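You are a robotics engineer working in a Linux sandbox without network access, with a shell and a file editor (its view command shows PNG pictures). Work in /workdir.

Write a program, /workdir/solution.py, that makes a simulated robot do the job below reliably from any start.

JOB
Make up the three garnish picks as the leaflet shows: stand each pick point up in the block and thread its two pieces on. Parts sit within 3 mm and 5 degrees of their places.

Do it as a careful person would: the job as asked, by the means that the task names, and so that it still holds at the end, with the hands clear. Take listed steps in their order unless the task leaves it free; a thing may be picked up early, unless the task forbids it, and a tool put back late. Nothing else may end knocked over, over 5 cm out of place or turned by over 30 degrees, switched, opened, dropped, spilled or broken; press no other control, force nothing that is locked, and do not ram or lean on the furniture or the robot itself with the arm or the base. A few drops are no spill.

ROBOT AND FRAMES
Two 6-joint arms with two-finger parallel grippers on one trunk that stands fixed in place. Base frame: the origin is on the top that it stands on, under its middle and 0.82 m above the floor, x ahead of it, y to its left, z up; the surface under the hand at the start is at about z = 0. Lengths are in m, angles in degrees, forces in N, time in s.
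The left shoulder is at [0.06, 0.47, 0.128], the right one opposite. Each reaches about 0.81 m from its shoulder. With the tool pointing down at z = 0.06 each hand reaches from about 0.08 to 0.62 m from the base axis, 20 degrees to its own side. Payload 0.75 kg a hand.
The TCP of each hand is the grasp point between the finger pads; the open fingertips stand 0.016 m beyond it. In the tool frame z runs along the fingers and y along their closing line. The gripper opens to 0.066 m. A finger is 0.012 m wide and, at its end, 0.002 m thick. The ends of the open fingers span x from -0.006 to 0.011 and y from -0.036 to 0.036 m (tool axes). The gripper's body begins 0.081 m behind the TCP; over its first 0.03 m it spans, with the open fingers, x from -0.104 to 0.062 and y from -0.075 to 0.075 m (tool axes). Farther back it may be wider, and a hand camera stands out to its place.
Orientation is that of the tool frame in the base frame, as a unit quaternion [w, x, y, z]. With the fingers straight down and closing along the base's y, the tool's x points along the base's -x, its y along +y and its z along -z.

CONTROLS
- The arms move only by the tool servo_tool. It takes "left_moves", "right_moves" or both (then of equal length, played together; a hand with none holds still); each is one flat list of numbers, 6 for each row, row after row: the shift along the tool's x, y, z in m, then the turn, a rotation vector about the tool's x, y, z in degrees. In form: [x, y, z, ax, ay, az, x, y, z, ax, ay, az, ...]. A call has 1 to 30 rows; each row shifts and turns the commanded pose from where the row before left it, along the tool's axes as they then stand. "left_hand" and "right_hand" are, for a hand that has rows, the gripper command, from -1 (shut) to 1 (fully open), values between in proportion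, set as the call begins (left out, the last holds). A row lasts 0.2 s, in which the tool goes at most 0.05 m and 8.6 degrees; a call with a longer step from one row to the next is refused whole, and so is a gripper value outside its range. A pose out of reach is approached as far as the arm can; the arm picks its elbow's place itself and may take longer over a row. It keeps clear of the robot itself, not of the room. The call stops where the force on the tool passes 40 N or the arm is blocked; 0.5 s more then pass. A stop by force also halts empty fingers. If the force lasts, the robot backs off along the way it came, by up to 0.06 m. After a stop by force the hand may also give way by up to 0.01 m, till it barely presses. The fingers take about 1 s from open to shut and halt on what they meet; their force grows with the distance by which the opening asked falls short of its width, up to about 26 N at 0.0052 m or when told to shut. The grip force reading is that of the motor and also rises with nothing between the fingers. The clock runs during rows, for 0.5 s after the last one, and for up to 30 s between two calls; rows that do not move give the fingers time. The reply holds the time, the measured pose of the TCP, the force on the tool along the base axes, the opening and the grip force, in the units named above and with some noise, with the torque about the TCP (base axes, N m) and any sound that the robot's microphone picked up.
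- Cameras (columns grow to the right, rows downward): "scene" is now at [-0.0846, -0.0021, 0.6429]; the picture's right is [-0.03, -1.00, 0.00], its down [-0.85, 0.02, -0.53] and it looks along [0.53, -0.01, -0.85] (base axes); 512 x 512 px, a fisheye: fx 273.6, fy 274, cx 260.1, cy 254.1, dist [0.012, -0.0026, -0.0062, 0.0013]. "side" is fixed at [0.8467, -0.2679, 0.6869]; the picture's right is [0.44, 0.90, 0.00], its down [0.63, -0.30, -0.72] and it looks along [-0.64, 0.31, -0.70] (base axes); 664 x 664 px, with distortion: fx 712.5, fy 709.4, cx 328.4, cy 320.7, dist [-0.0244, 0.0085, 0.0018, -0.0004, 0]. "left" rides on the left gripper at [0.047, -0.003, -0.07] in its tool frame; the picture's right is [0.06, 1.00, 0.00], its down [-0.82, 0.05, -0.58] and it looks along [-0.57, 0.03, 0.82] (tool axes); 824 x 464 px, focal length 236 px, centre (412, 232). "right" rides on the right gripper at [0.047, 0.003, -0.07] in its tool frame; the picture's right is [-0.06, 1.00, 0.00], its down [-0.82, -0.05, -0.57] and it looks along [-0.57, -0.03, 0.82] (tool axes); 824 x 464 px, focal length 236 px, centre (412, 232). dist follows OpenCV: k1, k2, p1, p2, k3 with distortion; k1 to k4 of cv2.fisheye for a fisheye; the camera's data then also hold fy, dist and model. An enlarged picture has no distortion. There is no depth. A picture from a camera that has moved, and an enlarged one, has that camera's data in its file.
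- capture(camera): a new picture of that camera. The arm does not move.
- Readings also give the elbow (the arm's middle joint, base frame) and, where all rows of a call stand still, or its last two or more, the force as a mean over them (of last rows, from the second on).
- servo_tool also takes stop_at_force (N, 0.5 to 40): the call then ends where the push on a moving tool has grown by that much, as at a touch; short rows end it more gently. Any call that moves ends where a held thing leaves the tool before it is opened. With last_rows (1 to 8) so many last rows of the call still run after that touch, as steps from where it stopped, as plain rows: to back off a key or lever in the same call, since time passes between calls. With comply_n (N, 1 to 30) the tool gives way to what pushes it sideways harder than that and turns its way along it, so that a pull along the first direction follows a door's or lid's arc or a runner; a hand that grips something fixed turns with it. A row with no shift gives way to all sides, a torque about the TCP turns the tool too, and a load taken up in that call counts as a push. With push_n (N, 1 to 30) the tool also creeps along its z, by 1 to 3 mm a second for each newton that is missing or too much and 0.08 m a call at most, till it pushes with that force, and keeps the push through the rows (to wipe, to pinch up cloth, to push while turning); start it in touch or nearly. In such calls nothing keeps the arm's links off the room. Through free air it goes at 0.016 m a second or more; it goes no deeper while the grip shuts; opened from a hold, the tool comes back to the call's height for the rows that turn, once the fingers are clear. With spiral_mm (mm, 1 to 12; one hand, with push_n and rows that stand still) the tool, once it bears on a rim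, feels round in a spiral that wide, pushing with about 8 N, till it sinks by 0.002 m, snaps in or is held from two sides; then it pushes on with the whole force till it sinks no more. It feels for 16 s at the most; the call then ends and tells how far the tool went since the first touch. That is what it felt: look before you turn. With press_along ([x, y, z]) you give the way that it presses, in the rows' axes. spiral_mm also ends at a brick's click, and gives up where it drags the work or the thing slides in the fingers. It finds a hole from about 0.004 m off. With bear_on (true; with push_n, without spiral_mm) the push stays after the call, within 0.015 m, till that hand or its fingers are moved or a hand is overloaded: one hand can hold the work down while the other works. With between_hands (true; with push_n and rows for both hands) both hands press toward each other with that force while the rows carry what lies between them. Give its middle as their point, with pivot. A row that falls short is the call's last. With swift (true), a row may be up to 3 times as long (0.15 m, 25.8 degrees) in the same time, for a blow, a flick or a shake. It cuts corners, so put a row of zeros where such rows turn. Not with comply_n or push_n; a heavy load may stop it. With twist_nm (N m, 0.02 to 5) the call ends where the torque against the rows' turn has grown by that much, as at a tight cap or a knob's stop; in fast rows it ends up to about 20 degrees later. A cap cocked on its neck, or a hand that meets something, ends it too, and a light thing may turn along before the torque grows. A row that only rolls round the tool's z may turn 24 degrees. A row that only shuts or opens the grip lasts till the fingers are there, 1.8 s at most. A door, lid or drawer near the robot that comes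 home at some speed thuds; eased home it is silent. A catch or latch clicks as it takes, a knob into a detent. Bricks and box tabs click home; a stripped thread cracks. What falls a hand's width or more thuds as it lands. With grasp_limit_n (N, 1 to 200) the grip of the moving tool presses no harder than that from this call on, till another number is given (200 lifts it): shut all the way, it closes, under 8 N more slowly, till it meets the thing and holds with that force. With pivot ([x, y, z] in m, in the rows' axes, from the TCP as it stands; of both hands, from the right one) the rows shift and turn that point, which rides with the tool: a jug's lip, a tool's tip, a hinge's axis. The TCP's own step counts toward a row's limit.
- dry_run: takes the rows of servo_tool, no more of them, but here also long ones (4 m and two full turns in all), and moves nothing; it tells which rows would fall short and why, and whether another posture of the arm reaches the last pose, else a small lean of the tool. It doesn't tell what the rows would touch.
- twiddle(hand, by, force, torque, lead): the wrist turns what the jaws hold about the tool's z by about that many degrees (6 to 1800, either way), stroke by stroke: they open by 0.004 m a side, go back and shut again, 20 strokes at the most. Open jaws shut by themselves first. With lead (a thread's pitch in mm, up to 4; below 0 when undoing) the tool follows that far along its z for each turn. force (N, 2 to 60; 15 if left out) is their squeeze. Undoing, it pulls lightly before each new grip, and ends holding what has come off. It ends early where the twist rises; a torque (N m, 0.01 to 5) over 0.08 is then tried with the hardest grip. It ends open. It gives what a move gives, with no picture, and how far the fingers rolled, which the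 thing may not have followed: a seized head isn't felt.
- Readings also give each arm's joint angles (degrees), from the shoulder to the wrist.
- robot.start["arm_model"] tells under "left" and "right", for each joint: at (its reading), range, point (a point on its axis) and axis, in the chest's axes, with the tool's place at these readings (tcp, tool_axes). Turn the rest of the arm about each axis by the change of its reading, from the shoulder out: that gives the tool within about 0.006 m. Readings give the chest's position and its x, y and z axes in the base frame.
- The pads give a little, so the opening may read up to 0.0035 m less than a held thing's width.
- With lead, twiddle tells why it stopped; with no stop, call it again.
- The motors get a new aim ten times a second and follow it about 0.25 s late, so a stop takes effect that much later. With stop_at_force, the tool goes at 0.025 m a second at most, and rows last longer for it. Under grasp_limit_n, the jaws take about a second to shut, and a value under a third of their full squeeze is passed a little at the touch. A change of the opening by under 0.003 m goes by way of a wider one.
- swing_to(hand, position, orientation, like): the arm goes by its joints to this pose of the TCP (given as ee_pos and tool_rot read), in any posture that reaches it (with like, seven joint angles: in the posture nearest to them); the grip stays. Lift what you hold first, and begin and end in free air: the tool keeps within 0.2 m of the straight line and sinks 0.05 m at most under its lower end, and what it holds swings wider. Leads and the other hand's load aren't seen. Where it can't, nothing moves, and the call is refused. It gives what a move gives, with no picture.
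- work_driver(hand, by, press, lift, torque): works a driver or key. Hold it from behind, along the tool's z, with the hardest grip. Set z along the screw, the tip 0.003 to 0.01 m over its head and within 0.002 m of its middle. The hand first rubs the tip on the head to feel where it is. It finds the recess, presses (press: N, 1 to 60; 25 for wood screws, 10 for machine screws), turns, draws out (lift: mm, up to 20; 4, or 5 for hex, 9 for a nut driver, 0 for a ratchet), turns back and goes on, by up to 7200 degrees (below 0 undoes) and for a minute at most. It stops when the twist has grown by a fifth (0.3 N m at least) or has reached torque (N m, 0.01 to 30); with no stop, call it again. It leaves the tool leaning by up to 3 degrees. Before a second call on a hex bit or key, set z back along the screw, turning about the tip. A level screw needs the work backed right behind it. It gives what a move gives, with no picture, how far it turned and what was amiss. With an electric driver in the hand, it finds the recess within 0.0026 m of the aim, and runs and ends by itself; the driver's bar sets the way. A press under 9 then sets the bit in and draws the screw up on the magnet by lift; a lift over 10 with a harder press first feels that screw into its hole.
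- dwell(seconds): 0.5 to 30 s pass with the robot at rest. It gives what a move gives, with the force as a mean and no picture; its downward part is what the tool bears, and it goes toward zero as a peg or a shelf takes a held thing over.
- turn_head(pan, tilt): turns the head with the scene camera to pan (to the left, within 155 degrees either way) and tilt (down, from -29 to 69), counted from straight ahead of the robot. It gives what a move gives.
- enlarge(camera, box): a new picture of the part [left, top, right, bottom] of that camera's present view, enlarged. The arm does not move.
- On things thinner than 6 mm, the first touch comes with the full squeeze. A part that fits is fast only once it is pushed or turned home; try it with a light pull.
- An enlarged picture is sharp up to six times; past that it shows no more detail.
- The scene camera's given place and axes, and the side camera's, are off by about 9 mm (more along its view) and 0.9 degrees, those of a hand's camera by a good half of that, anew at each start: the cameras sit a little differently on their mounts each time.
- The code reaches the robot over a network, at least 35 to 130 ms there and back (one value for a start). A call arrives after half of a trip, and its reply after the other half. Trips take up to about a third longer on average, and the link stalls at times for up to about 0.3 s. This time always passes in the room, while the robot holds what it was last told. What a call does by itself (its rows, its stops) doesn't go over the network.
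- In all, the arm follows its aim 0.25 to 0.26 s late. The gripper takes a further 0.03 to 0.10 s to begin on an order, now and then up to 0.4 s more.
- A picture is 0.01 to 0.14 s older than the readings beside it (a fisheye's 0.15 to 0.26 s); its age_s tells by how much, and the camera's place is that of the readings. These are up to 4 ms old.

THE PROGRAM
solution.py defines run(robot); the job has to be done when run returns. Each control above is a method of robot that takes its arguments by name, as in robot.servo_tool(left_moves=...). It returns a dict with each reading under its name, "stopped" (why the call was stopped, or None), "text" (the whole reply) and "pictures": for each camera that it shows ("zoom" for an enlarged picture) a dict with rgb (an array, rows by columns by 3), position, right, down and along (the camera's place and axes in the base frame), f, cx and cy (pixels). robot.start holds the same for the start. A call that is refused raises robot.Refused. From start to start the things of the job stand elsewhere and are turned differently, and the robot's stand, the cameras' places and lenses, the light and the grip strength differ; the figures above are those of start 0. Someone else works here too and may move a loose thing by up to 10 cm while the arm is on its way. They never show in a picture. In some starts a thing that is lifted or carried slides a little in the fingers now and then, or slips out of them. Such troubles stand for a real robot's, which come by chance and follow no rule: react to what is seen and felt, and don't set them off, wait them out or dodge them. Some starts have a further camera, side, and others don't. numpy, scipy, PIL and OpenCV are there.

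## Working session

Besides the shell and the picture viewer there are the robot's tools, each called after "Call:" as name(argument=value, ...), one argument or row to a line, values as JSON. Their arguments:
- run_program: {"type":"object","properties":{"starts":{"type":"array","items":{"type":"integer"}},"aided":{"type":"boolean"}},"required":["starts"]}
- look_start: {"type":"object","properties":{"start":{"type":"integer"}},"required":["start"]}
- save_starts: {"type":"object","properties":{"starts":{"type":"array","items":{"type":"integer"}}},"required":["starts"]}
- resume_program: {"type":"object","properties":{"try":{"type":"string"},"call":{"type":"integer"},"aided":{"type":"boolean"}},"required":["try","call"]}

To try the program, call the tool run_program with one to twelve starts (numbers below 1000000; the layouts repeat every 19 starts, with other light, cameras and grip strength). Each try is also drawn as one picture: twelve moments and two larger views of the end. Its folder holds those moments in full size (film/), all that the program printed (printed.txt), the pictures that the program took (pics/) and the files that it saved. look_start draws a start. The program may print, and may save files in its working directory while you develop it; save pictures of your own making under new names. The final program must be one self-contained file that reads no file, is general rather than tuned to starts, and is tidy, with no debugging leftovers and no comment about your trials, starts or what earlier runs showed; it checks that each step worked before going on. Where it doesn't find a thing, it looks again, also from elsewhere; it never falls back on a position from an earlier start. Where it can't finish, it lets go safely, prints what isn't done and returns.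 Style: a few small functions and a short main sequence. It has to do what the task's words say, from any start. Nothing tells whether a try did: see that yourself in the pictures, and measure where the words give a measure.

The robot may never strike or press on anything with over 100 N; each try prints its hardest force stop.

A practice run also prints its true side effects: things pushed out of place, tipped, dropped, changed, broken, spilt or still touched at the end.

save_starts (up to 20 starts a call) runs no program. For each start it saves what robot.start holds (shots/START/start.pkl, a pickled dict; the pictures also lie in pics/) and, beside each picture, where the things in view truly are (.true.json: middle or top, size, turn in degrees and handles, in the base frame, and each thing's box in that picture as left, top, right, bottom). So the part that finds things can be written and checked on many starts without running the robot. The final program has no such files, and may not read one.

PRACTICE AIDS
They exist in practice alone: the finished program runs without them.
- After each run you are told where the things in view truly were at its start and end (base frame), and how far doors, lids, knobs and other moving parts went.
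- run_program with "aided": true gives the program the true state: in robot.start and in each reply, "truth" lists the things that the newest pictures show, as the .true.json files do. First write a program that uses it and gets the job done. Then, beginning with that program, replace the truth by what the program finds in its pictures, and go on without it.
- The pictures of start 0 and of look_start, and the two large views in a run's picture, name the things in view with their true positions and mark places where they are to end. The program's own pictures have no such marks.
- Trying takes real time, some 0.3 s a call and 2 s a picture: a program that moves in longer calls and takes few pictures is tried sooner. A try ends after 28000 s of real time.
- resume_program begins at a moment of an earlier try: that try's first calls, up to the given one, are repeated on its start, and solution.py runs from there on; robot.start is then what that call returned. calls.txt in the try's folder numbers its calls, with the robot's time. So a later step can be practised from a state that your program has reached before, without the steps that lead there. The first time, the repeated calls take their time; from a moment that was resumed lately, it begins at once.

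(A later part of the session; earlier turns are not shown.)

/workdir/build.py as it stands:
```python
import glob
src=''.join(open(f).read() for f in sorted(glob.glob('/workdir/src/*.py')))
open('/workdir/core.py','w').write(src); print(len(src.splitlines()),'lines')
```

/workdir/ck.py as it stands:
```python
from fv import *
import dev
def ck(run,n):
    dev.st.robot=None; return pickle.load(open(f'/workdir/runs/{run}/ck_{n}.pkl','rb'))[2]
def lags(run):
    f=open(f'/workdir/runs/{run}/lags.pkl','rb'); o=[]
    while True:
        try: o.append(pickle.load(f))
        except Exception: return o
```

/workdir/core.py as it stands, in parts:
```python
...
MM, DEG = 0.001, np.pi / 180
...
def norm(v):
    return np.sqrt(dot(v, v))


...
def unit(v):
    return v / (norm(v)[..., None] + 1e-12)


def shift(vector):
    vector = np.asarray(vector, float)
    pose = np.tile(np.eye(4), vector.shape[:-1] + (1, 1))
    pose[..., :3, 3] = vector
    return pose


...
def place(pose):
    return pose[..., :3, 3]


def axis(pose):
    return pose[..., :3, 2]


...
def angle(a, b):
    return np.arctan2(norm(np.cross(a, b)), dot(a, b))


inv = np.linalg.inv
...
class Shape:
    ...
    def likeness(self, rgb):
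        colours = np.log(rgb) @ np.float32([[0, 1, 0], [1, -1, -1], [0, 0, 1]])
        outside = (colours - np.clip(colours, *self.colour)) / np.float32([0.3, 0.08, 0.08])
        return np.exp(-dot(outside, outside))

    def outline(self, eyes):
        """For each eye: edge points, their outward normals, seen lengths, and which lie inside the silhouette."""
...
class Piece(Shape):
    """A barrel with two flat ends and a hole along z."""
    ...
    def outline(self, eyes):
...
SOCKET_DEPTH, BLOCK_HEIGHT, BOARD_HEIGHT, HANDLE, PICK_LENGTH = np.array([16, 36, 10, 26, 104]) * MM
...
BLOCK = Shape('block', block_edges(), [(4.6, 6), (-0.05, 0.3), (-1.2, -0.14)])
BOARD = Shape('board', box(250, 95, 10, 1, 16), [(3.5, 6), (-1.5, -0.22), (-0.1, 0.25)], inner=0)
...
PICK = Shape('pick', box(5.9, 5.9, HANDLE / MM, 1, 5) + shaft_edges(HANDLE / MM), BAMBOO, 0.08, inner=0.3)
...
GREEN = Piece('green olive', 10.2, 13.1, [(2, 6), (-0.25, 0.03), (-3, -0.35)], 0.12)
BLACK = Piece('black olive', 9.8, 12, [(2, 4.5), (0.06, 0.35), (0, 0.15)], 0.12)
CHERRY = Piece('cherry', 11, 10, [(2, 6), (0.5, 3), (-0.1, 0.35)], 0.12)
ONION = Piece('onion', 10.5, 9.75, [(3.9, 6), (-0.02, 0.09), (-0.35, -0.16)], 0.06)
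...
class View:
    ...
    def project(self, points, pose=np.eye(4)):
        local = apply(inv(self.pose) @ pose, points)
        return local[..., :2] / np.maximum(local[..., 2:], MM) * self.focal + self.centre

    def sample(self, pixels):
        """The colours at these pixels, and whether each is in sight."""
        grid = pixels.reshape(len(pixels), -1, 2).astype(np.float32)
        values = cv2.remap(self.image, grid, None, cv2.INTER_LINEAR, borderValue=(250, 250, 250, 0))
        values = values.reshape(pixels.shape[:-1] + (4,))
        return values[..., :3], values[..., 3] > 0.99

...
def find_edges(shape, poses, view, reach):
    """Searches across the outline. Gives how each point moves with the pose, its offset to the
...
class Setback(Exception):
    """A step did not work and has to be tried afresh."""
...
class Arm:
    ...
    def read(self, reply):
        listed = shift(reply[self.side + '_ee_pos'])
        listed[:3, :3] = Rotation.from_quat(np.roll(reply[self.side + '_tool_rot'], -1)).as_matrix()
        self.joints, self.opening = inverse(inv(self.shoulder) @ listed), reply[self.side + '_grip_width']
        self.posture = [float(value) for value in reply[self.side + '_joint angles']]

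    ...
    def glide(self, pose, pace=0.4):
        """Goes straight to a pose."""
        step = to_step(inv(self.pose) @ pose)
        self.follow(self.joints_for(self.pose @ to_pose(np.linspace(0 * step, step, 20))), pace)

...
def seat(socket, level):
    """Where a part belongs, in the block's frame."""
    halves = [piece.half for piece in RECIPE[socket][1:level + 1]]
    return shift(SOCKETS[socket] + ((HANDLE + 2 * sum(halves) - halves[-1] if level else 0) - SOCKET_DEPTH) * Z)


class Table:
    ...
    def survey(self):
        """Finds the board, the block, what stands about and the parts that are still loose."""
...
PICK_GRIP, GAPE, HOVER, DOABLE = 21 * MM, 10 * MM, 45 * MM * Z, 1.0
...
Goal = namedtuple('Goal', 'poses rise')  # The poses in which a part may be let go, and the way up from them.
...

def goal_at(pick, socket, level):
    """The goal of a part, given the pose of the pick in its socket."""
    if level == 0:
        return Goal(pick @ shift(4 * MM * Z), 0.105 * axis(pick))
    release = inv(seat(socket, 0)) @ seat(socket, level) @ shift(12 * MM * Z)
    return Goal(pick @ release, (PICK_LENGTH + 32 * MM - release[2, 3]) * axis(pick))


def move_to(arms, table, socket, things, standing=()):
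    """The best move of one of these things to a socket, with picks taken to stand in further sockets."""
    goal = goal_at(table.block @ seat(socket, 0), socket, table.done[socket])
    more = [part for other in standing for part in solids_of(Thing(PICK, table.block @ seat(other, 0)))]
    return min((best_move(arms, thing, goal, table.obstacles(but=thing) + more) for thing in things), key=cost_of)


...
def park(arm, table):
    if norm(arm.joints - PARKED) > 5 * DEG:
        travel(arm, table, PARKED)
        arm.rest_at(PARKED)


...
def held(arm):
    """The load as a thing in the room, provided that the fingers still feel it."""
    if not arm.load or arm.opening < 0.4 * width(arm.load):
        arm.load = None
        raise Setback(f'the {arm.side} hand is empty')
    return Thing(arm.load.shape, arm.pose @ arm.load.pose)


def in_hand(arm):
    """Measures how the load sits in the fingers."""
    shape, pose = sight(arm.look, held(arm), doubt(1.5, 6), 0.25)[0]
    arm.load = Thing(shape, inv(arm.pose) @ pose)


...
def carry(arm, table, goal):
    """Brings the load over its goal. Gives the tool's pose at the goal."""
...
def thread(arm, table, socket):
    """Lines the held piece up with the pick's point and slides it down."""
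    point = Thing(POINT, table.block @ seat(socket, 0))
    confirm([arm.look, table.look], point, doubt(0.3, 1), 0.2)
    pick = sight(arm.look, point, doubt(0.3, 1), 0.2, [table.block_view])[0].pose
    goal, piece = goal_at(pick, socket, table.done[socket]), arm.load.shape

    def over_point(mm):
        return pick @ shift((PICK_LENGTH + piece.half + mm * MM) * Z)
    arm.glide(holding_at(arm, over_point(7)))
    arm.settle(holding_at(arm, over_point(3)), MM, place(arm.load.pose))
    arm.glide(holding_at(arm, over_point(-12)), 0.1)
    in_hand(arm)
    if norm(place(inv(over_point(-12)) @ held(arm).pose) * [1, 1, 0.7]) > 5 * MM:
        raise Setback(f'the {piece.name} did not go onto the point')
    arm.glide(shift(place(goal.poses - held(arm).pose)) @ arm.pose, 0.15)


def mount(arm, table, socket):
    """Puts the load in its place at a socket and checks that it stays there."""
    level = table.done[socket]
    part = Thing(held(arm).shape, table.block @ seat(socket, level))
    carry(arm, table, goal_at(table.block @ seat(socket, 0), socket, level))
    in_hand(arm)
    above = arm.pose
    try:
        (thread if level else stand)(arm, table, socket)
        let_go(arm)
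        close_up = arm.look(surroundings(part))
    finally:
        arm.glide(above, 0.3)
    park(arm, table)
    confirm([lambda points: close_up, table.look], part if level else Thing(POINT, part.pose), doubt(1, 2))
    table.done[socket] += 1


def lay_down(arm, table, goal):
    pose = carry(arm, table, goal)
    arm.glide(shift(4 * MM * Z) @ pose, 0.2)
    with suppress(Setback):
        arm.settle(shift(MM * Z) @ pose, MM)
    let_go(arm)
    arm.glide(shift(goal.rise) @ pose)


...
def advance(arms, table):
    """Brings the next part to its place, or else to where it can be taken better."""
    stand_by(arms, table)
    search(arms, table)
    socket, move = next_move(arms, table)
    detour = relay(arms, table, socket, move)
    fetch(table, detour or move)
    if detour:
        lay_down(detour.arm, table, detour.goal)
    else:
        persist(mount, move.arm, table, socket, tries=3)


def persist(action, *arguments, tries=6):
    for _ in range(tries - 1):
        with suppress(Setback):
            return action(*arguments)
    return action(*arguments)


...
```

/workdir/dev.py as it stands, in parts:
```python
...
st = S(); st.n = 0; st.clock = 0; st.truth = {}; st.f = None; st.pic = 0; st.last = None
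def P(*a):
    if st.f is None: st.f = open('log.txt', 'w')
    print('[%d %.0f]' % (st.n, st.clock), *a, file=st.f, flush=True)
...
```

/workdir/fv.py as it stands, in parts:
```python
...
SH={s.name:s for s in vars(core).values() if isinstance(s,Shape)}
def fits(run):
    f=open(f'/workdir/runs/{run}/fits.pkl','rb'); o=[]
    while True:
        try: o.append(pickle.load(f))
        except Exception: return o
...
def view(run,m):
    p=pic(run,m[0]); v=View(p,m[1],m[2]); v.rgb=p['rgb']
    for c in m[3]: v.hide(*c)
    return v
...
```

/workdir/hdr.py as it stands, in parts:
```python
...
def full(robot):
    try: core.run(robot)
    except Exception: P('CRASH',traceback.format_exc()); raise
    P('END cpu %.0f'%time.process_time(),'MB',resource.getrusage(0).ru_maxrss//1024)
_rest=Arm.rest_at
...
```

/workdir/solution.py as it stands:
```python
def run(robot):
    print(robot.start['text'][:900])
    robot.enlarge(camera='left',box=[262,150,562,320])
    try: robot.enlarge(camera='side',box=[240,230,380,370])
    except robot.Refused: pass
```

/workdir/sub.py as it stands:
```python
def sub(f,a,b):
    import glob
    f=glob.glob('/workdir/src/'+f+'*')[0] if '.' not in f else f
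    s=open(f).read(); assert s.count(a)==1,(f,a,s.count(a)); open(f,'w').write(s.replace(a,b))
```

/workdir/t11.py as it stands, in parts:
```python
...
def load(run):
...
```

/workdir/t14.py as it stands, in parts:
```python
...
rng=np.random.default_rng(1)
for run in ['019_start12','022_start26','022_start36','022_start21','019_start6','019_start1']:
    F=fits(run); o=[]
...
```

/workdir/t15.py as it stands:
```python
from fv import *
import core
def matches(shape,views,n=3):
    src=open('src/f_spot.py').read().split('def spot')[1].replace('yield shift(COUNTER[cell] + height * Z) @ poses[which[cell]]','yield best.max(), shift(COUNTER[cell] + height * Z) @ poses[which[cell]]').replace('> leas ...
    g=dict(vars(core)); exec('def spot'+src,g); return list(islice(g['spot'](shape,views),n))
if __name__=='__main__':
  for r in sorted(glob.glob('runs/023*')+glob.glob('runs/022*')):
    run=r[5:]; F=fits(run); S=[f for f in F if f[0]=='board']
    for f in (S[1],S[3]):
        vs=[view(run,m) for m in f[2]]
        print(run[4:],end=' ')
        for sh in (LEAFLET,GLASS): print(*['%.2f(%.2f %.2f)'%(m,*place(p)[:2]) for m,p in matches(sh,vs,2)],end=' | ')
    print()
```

```bash
cd /workdir && cat > ed6.py <<'EOF'
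from sub import sub
sub('i_','''def goal_at(pick, socket, level):
    """The goal of a part, given the pose of the pick in its socket."""
    if level == 0:
        return Goal(pick @ shift(4 * MM * Z), 0.105 * axis(pick))
    release = inv(seat(socket, 0)) @ seat(socket, level) @ shift(12 * MM * Z)
    return Goal(pick @ release, (PICK_LENGTH + 32 * MM - release[2, 3]) * axis(pick))
''','''def goal_at(table, socket):
    """Where the next part is let go. On a sloping block a piece is drawn uphill, which rights its pick."""
    pick, level = table.block @ seat(socket, 0), table.done[socket]
    if level == 0:
        return Goal(pick @ shift(4 * MM * Z), PICK_LENGTH * axis(pick))
    height = (seat(socket, level) - seat(socket, 0))[2, 3] + 12 * MM
    uphill = unit(Z - axis(pick)) * min(0.4 * angle(axis(pick), Z), 3.3 * DEG)
    return Goal(shift(height * (axis(pick) + uphill)) @ pick, (PICK_LENGTH + 32 * MM - height) * axis(pick))
''')
sub('i_','goal = goal_at(table.block @ seat(socket, 0), socket, table.done[socket])','goal = goal_at(table, socket)')
sub('j_','goal, piece = goal_at(pick, socket, table.done[socket]), arm.load.shape','goal, piece = goal_at(table, socket), arm.load.shape')
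sub('j_','carry(arm, table, goal_at(table.block @ seat(socket, 0), socket, level))','carry(arm, table, goal_at(table, socket))')
sub('j_','''        persist(mount, move.arm, table, socket, tries=3)
''','''        deliver(move.arm, table, socket)
''')
sub('j_','''def lay_down(arm, table, goal):''','''def deliver(arm, table, socket):
    """Mounts the load, with a fresh look at the counter after each try that fails."""
    for _ in range(3):
        with suppress(Setback):
            return mount(arm, table, socket)
        park(arm, table)
        shape = held(arm).shape
        table.survey()
    raise Setback(f'the {shape.name} does not go into its place')


def lay_down(arm, table, goal):''')
sub('j_','''def persist(action, *arguments, tries=6):
    for _ in range(tries - 1):''','''def persist(action, *arguments):
    for _ in range(5):''')
EOF
python ed6.py; python build.py; python - <<'EOF'
import pickle,glob
from ck import *
f=sorted(glob.glob('runs/022_start24/ck_*'),key=lambda s:int(s.split('_')[-1][:-4]))[-1]
dev.st.robot=None
T=pickle.load(open(f,'rb'))[1]
for t in T[:4]: print(t)
EOF
ls runs/023_start43 runs/023_start43/film | head -40
```

```text
1115 lines
{'name': 'pick block', 'centre': [0.159, 0.039, 0.023], 'size': [0.22, 0.08, 0.036], 'yaw': 97.0, 'tilt': 8, 'foot_top_z': [-0.001, 0.046]}
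{'name': 'bamboo pick', 'centre': [0.133, 0.106, 0.076], 'size': [0.012, 0.012, 0.104], 'yaw': 97.0, 'tilt': 10, 'foot_top_z': [0.024, 0.128]}
{'name': 'green olive', 'centre': [0.152, -0.033, 0.063], 'size': [0.02, 0.02, 0.026], 'yaw': 170.0, 'tilt': 11, 'foot_top_z': [0.048, 0.078]}
{'name': 'black olive', 'centre': [0.148, -0.034, 0.088], 'size': [0.02, 0.02, 0.024], 'yaw': -99.0, 'tilt': 11, 'foot_top_z': [0.074, 0.102]}
runs/023_start43:
calls.txt
ck_125.pkl
ck_158.pkl
ck_190.pkl
ck_225.pkl
ck_260.pkl
ck_298.pkl
ck_334.pkl
ck_367.pkl
ck_93.pkl
film
film.png
fits.pkl
lags.pkl
log.txt
my
pics
printed.txt
solution.py

runs/023_start43/film:
00_0s.png
01_23s.png
02_73s.png
03_112s.png
04_144s.png
05_205s.png
06_264s.png
07_369s.png
08_459s.png
09_568s.png
10_782s.png
11_834s.png
```

```bash
cd /workdir && cat shares.py; python shares.py 023 39
```

```text
from fv import *
import collections
R=collections.defaultdict(list)
for r in sorted(glob.glob('runs/%s*'%sys.argv[1])):
    if r[14:] in sys.argv[2:]: continue
    F=fits(r[5:])
    for i,f in enumerate(F):
        if i+1<len(F) and F[i+1][2][0][0]==f[2][0][0] and len(F[i+1][3])==240: continue
        R[f[1].split('<')[-1],f[0],'hand' if f[2][0][3] else 'head'].append((f[-1][1],r[14:],i))
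for k in sorted(R):
    v=sorted(R[k]); print(*k,len(v),'med %.2f'%v[len(v)//2][0],*['%.2f(%s#%d)'%x for x in v[:3]])
__init__ board head 11 med 0.91 0.74(43#0) 0.79(56#0) 0.83(44#0)
confirm black olive hand 11 med 0.50 0.44(48#138) 0.46(38#114) 0.48(40#141)
confirm block hand 12 med 0.63 0.41(38#60) 0.41(38#69) 0.57(48#82)
confirm block head 34 med 0.55 0.02(40#84) 0.03(40#81) 0.04(51#68)
confirm cherry hand 22 med 0.54 0.46(56#124) 0.48(55#91) 0.48(48#105)
confirm green olive hand 22 med 0.57 0.41(56#135) 0.51(55#80) 0.52(44#111)
confirm onion hand 11 med 0.55 0.50(45#114) 0.52(48#116) 0.53(51#103)
confirm pick's point hand 99 med 0.63 0.28(45#144) 0.29(51#133) 0.29(43#132)
fetch black olive hand 11 med 0.61 0.46(48#132) 0.51(45#119) 0.51(40#135)
fetch cherry hand 23 med 0.73 0.00(50#141) 0.64(44#116) 0.65(51#130)
fetch green olive hand 23 med 0.66 0.02(54#77) 0.54(38#75) 0.58(56#74)
fetch onion hand 11 med 0.67 0.60(45#108) 0.61(54#106) 0.65(51#97)
fetch pick hand 35 med 0.61 0.55(40#62) 0.55(45#76) 0.55(48#69)
identify black olive head 35 med 0.31 0.04(43#23) 0.12(40#21) 0.16(40#17)
identify cherry head 23 med 0.65 0.58(44#17) 0.58(43#27) 0.60(48#25)
identify green olive head 25 med 0.59 0.45(50#11) 0.46(50#21) 0.48(40#31)
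identify onion head 11 med 0.61 0.49(43#29) 0.55(56#19) 0.57(44#19)
identify pick head 35 med 0.68 0.54(54#7) 0.55(54#5) 0.62(48#7)
in_hand black olive hand 33 med 0.63 0.46(44#132) 0.47(43#119) 0.47(44#129)
in_hand cherry hand 66 med 0.71 0.53(44#121) 0.58(51#80) 0.59(45#146)
in_hand green olive hand 66 med 0.72 0.58(51#87) 0.63(48#126) 0.63(48#123)
in_hand onion hand 33 med 0.63 0.47(40#114) 0.52(45#109) 0.53(55#97)
in_hand pick hand 69 med 0.75 0.43(44#57) 0.50(43#62) 0.51(45#70)
learn_arm block hand 211 med 0.84 0.10(56#35) 0.10(51#34) 0.15(38#34)
learn_arm block head 22 med 0.89 0.81(54#30) 0.81(44#43) 0.81(54#48)
learn_arm fingers head 22 med 0.94 0.86(51#1) 0.88(56#1) 0.88(55#30)
survey block head 250 med 0.76 0.61(43#138) 0.62(43#127) 0.62(56#126)
survey board head 125 med 0.91 0.73(43#2) 0.74(43#57) 0.74(43#65)
thread pick's point hand 66 med 0.60 0.33(50#112) 0.34(43#133) 0.35(44#76)
```

```bash
cd /workdir && cat > t18.py <<'EOF'
from fv import *
import collections
name=sys.argv[1]; sh=SH[name]
for cam in ('identify','fetch'):
  print(cam)
  for r in sorted(glob.glob('runs/023*')+glob.glob('runs/022*')):
    run=r[5:]; F=[f for f in fits(run) if f[0]==name and len(f[3])==240 and (('fetch' in f[1])==(cam=='fetch'))]
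    if not F: continue
    f=max(F,key=lambda f:f[-1][1]); v=view(run,f[2][0]); T=f[-1][0]
    p,n,l,inn=(x[0] for x in sh.outline(place(inv(T)@v.pose)[None])); k=(l>0)&~inn; k[:-40]=False
    c=lambda d:np.log(v.sample(v.project(p[k]+d*n[k],T)[None])[0][0])@np.float32([[0, 1, 0], [1, -1, -1], [0, 0, 1]])
    a=c(-2*MM); b=c(2*MM); L=lambda d: sh.likeness(v.sample(v.project(p[k]+d*n[k],T)[None])[0]).mean()
    print(run[9:],'%.2f'%f[-1][1],np.median(a,0).round(2),'in %.2f out %.2f'%(L(-2*MM),L(2*MM)),end=' | ')
  print()
EOF
python t18.py "black olive" | sed 's/  */ /g; s/\[ /[/g; s/0\.\([0-9]\)/.\1/g'
```

```text
identify
21 .45 [4.11 .03 .03] in .55 out .00 | 22 .58 [4.13 .07 0. ] in .98 out .19 | 23 .57 [4.36 .06 0. ] in .93 out .04 | 24 .47 [3.49 -.23 .09] in .29 out .00 | 26 .51 [3.8 -.01 .04] in .46 out .00 | 27 .48 [4.08 .02 .04] in .55 out .00 | 28 .48 [4.29 .08 -.01] in .95 out .05 | 30 .45 [3.79 -.2 .07] in .36 out .00 | 33 .59 [4.14 .05 .02] in .93 out .08 | 34 .62 [4. .08 -.01] in .98 out .22 | 36 .60 [4.12 .08 -0. ] in .99 out .15 | 37 .62 [4.11 .07 -.01] in .96 out .10 | 38 .59 [4.18 .06 .01] in .97 out .07 | 39 .52 [3.43 -.14 .03] in .33 out .00 | 40 .47 [3.96 .03 .03] in .57 out .00 | 43 .46 [3.6 -.21 .06] in .28 out .00 | 44 .66 [3.86 .08 .03] in .97 out .01 | 45 .48 [3.84 -.04 .04] in .38 out .00 | 48 .47 [3.77 -.12 .05] in .37 out .00 | 50 .56 [4.2 .09 -0. ] in .98 out .16 | 51 .67 [4.16 .08 -.01] in .96 out .11 | 54 .62 [4.25 .08 -0. ] in .93 out .05 | 55 .56 [4.19 .11 -.02] in .90 out .16 | 56 .59 [4.18 .06 .01] in .96 out .03 | 
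fetch
21 .51 [3.65 -.06 .05] in .48 out .00 | 22 .69 [4.1 .09 -0. ] in .90 out .20 | 23 .68 [4.08 .04 -0. ] in .91 out .14 | 24 .51 [3.57 -.07 .07] in .41 out .00 | 27 .54 [3.76 .05 .02] in .71 out .00 | 28 .67 [4.25 .06 -0. ] in .92 out .14 | 30 .50 [3.69 -.09 .07] in .39 out .00 | 33 .67 [4.06 .04 .02] in .88 out .14 | 34 .65 [3.91 .05 -.01] in .86 out .22 | 36 .63 [3.89 .06 -0. ] in .88 out .19 | 37 .71 [4.09 .06 -0. ] in .93 out .20 | 38 .63 [4.14 .06 -0. ] in .96 out .19 | 40 .51 [3.49 -.28 .05] in .38 out .00 | 43 .52 [3.51 -.11 .07] in .37 out .00 | 44 .54 [3.86 .08 .01] in .92 out .33 | 45 .51 [3.07 -.05 .02] in .46 out .00 | 48 .46 [3.52 -.34 .05] in .31 out .00 | 50 .70 [3.77 .08 -.01] in .95 out .24 | 51 .71 [4.13 .08 0. ] in .99 out .02 | 54 .61 [4.07 .09 0. ] in .91 out .23 | 55 .64 [3.94 .08 -.02] in .86 out .21 | 56 .71 [3.95 .04 .01] in .90 out .22 | 
```

```bash
cd /workdir && cat > t19.py <<'EOF'
from fv import *
import collections
D=[]
for r in sorted(glob.glob('runs/023*')+glob.glob('runs/022*')):
    run=r[5:]
    if run=='022_start26': continue
    F=fits(run)
    for i,f in enumerate(F):
        if f[0] in ('black olive','onion','green olive') and (len(f[3])==240 or 'in_hand' in f[1] or 'confirm' in f[1]) and f[-1][1]>.25 and not(run=='023_start39' and i>110):
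            D.append((run,i,f))
def share(sh,v,T):
    s,o,st,l,step=find_edges(sh,T[None],v,0); return (l*st/(1+(o/step)**4)).sum()/max(l.sum(),.25*norm(sh.tangents).sum())
V=[(2,None),(3.5,None),(5,None),(3.5,(-.02,.35)),(3.5,(-.1,.35))]
R=collections.defaultdict(list); c0=BLACK.colour.copy()
for run,i,f in D:
    v=view(run,f[2][0]); o=[]
    for ins,rg in V:
        Piece.inset=(ins*MM,ins*MM); BLACK.colour=c0.copy()
        if rg: BLACK.colour[:,1]=rg
        o.append(share(SH[f[0]],v,f[-1][0]))
    R[f[0],f[1].split('<')[-1].replace('seek','identify'),f[-1][1]>.405].append(o)
for k in sorted(R):
    a=np.array(R[k]); print(k,len(a),(a.min(0) if k[2] else a.max(0)).round(2),np.median(a,0).round(2))
EOF
python t19.py
```

```text
('black olive', 'confirm', np.False_) 1 [0.36 0.42 0.37 0.48 0.5 ] [0.36 0.42 0.37 0.48 0.5 ]
('black olive', 'confirm', np.True_) 21 [0.43 0.39 0.37 0.4  0.4 ] [0.49 0.48 0.47 0.5  0.51]
('black olive', 'fetch', np.True_) 22 [0.46 0.45 0.47 0.5  0.52] [0.63 0.61 0.6  0.62 0.63]
('black olive', 'identify', np.False_) 8 [0.32 0.31 0.32 0.37 0.37] [0.28 0.26 0.27 0.29 0.29]
('black olive', 'identify', np.True_) 27 [0.45 0.41 0.42 0.43 0.43] [0.52 0.55 0.57 0.58 0.58]
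('black olive', 'in_hand', np.False_) 3 [0.4  0.5  0.54 0.56 0.56] [0.4  0.5  0.48 0.55 0.55]
('black olive', 'in_hand', np.True_) 63 [0.36 0.41 0.4  0.41 0.41] [0.63 0.62 0.6  0.65 0.66]
('green olive', 'confirm', np.True_) 44 [0.42 0.42 0.42 0.42 0.42] [0.59 0.57 0.53 0.57 0.57]
('green olive', 'fetch', np.True_) 45 [0.54 0.51 0.51 0.51 0.51] [0.65 0.65 0.65 0.65 0.65]
('green olive', 'identify', np.True_) 51 [0.41 0.37 0.36 0.37 0.37] [0.6  0.57 0.56 0.57 0.57]
('green olive', 'in_hand', np.True_) 132 [0.47 0.49 0.49 0.49 0.49] [0.72 0.72 0.7  0.72 0.72]
('onion', 'confirm', np.True_) 22 [0.46 0.41 0.41 0.41 0.41] [0.57 0.5  0.47 0.5  0.5 ]
('onion', 'fetch', np.True_) 22 [0.56 0.51 0.47 0.51 0.51] [0.67 0.65 0.63 0.65 0.65]
('onion', 'identify', np.False_) 13 [0.35 0.34 0.34 0.34 0.34] [0.29 0.28 0.27 0.28 0.28]
('onion', 'identify', np.True_) 23 [0.48 0.46 0.46 0.46 0.46] [0.61 0.58 0.57 0.58 0.58]
('onion', 'in_hand', np.False_) 1 [0.38 0.38 0.38 0.38 0.38] [0.38 0.38 0.38 0.38 0.38]
('onion', 'in_hand', np.True_) 65 [0.43 0.38 0.37 0.38 0.38] [0.61 0.55 0.5  0.55 0.55]
```

```bash
cd /workdir && sed -i 's/^V=.*/V=[(2,None),(2,(0,.35)),(2.5,(0,.35)),(2,(-.1,.35)),(2.5,(-.1,.35)),(2.5,(-.2,.35))]/' t19.py && python t19.py | grep black
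```

```text
('black olive', 'confirm', np.False_) 1 [0.36 0.37 0.46 0.37 0.46 0.46] [0.36 0.37 0.46 0.37 0.46 0.46]
('black olive', 'confirm', np.True_) 21 [0.43 0.46 0.42 0.46 0.43 0.43] [0.49 0.5  0.51 0.52 0.52 0.52]
('black olive', 'fetch', np.True_) 22 [0.46 0.48 0.48 0.5  0.51 0.51] [0.63 0.63 0.62 0.63 0.63 0.63]
('black olive', 'identify', np.False_) 8 [0.32 0.39 0.39 0.39 0.39 0.39] [0.28 0.31 0.32 0.31 0.31 0.31]
('black olive', 'identify', np.True_) 27 [0.45 0.47 0.46 0.48 0.47 0.47] [0.52 0.55 0.56 0.58 0.58 0.6 ]
('black olive', 'in_hand', np.False_) 3 [0.4  0.44 0.52 0.47 0.55 0.55] [0.4  0.42 0.48 0.45 0.51 0.51]
('black olive', 'in_hand', np.True_) 63 [0.36 0.37 0.4  0.4  0.4  0.4 ] [0.63 0.65 0.66 0.67 0.67 0.67]
```

```bash
cd /workdir && python - <<'EOF'
from sub import sub
sub('d_','[(2, 4.5), (0.06, 0.35), (0, 0.15)]','[(2, 4.4), (-0.1, 0.35), (0, 0.15)]')
sub('c_','inset = 2 * MM, 2 * MM','inset = 2.3 * MM, 2.3 * MM')
sub('h_','least + 0.1 * misses','least + 0.05 * misses')
sub('h_','for least in (0.48, 0.33):','for least in (0.45, 0.33):')
sub('j_','''    table.misses.pop()
''','')
sub('j_','''        table.loose.append(thing)
''','''        table.loose.append(thing)
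''')
sub('j_','''        arm.glide(shift(HOVER) @ grasp)
    in_hand(arm)
''','''        arm.glide(shift(HOVER) @ grasp)
    in_hand(arm)
    table.misses.pop()
''')
EOF
python build.py; cat > t20.py <<'EOF'
from t15 import *
import t15
src=open('t15.py').read().replace("', 50, 0, -1'","', 8, 0, -1'").split("if __name__")[0]; exec(src)
R={}
for r in sorted(glob.glob('runs/023*')+glob.glob('runs/022*')):
    run=r[5:]; F=fits(run); f=[f for f in F if f[0]=='board'][1]; vs=[view(run,m) for m in f[2]]
    for sh,n in ((BLACK,1),(ONION,1),(GREEN,2),(CHERRY,2),(PICK,3),(BLOCK,1),(BOARD,1)):
        M=matches(sh,vs,25)
        tr=[g[-1][0] for g in F[:45] if g[0]==sh.name and g[-1][1]>.41][:2*n]
        rk=[min([i for i,(m,p) in enumerate(M) if norm(place(p-t)[:2])<.02] or [24]) for t in tr]
        R.setdefault(sh.name,[]).append((round(float(M[min(max(rk),len(M)-1)][0]),2),max(rk),run[9:]))
for k,v in R.items(): print(k,sorted(v)[:5],'maxrank',max(x[1] for x in v))
EOF
OPENBLAS_NUM_THREADS=1 python t20.py
```

```text
1115 lines
black olive [(0.87, 0, '33'), (0.9, 0, '44'), (0.96, 0, '23'), (0.96, 0, '28'), (0.96, 0, '34')] maxrank 0
onion [(0.91, 0, '51'), (0.93, 0, '26'), (0.93, 0, '37'), (0.93, 0, '45'), (0.94, 0, '22')] maxrank 0
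green olive [(0.93, 1, '23'), (0.93, 1, '27'), (0.94, 1, '33'), (0.95, 1, '28'), (0.95, 1, '54')] maxrank 1
cherry [(0.99, 1, '27'), (1.0, 1, '21'), (1.0, 1, '22'), (1.0, 1, '23'), (1.0, 1, '24')] maxrank 1
pick [(0.68, 2, '34'), (0.69, 2, '30'), (0.71, 2, '50'), (0.73, 2, '27'), (0.73, 2, '36')] maxrank 2
block [(0.46, 0, '23'), (0.47, 0, '43'), (0.5, 0, '27'), (0.5, 0, '37'), (0.5, 0, '56')] maxrank 0
board [(0.34, 24, '26'), (0.79, 0, '56'), (0.8, 0, '22'), (0.8, 0, '33'), (0.8, 0, '37')] maxrank 24
```

```bash
cd /workdir && python - <<'EOF'
from sub import sub
sub('hdr.py',"    P('END cpu","    robot.capture(camera='scene'); pickle.dump(st.truth,open('end.pkl','wb'))\n    P('END cpu")
EOF
(cat hdr.py; echo "def run(robot): full(dev.Robot(robot))") > solution.py
```

```text
(no output)
```

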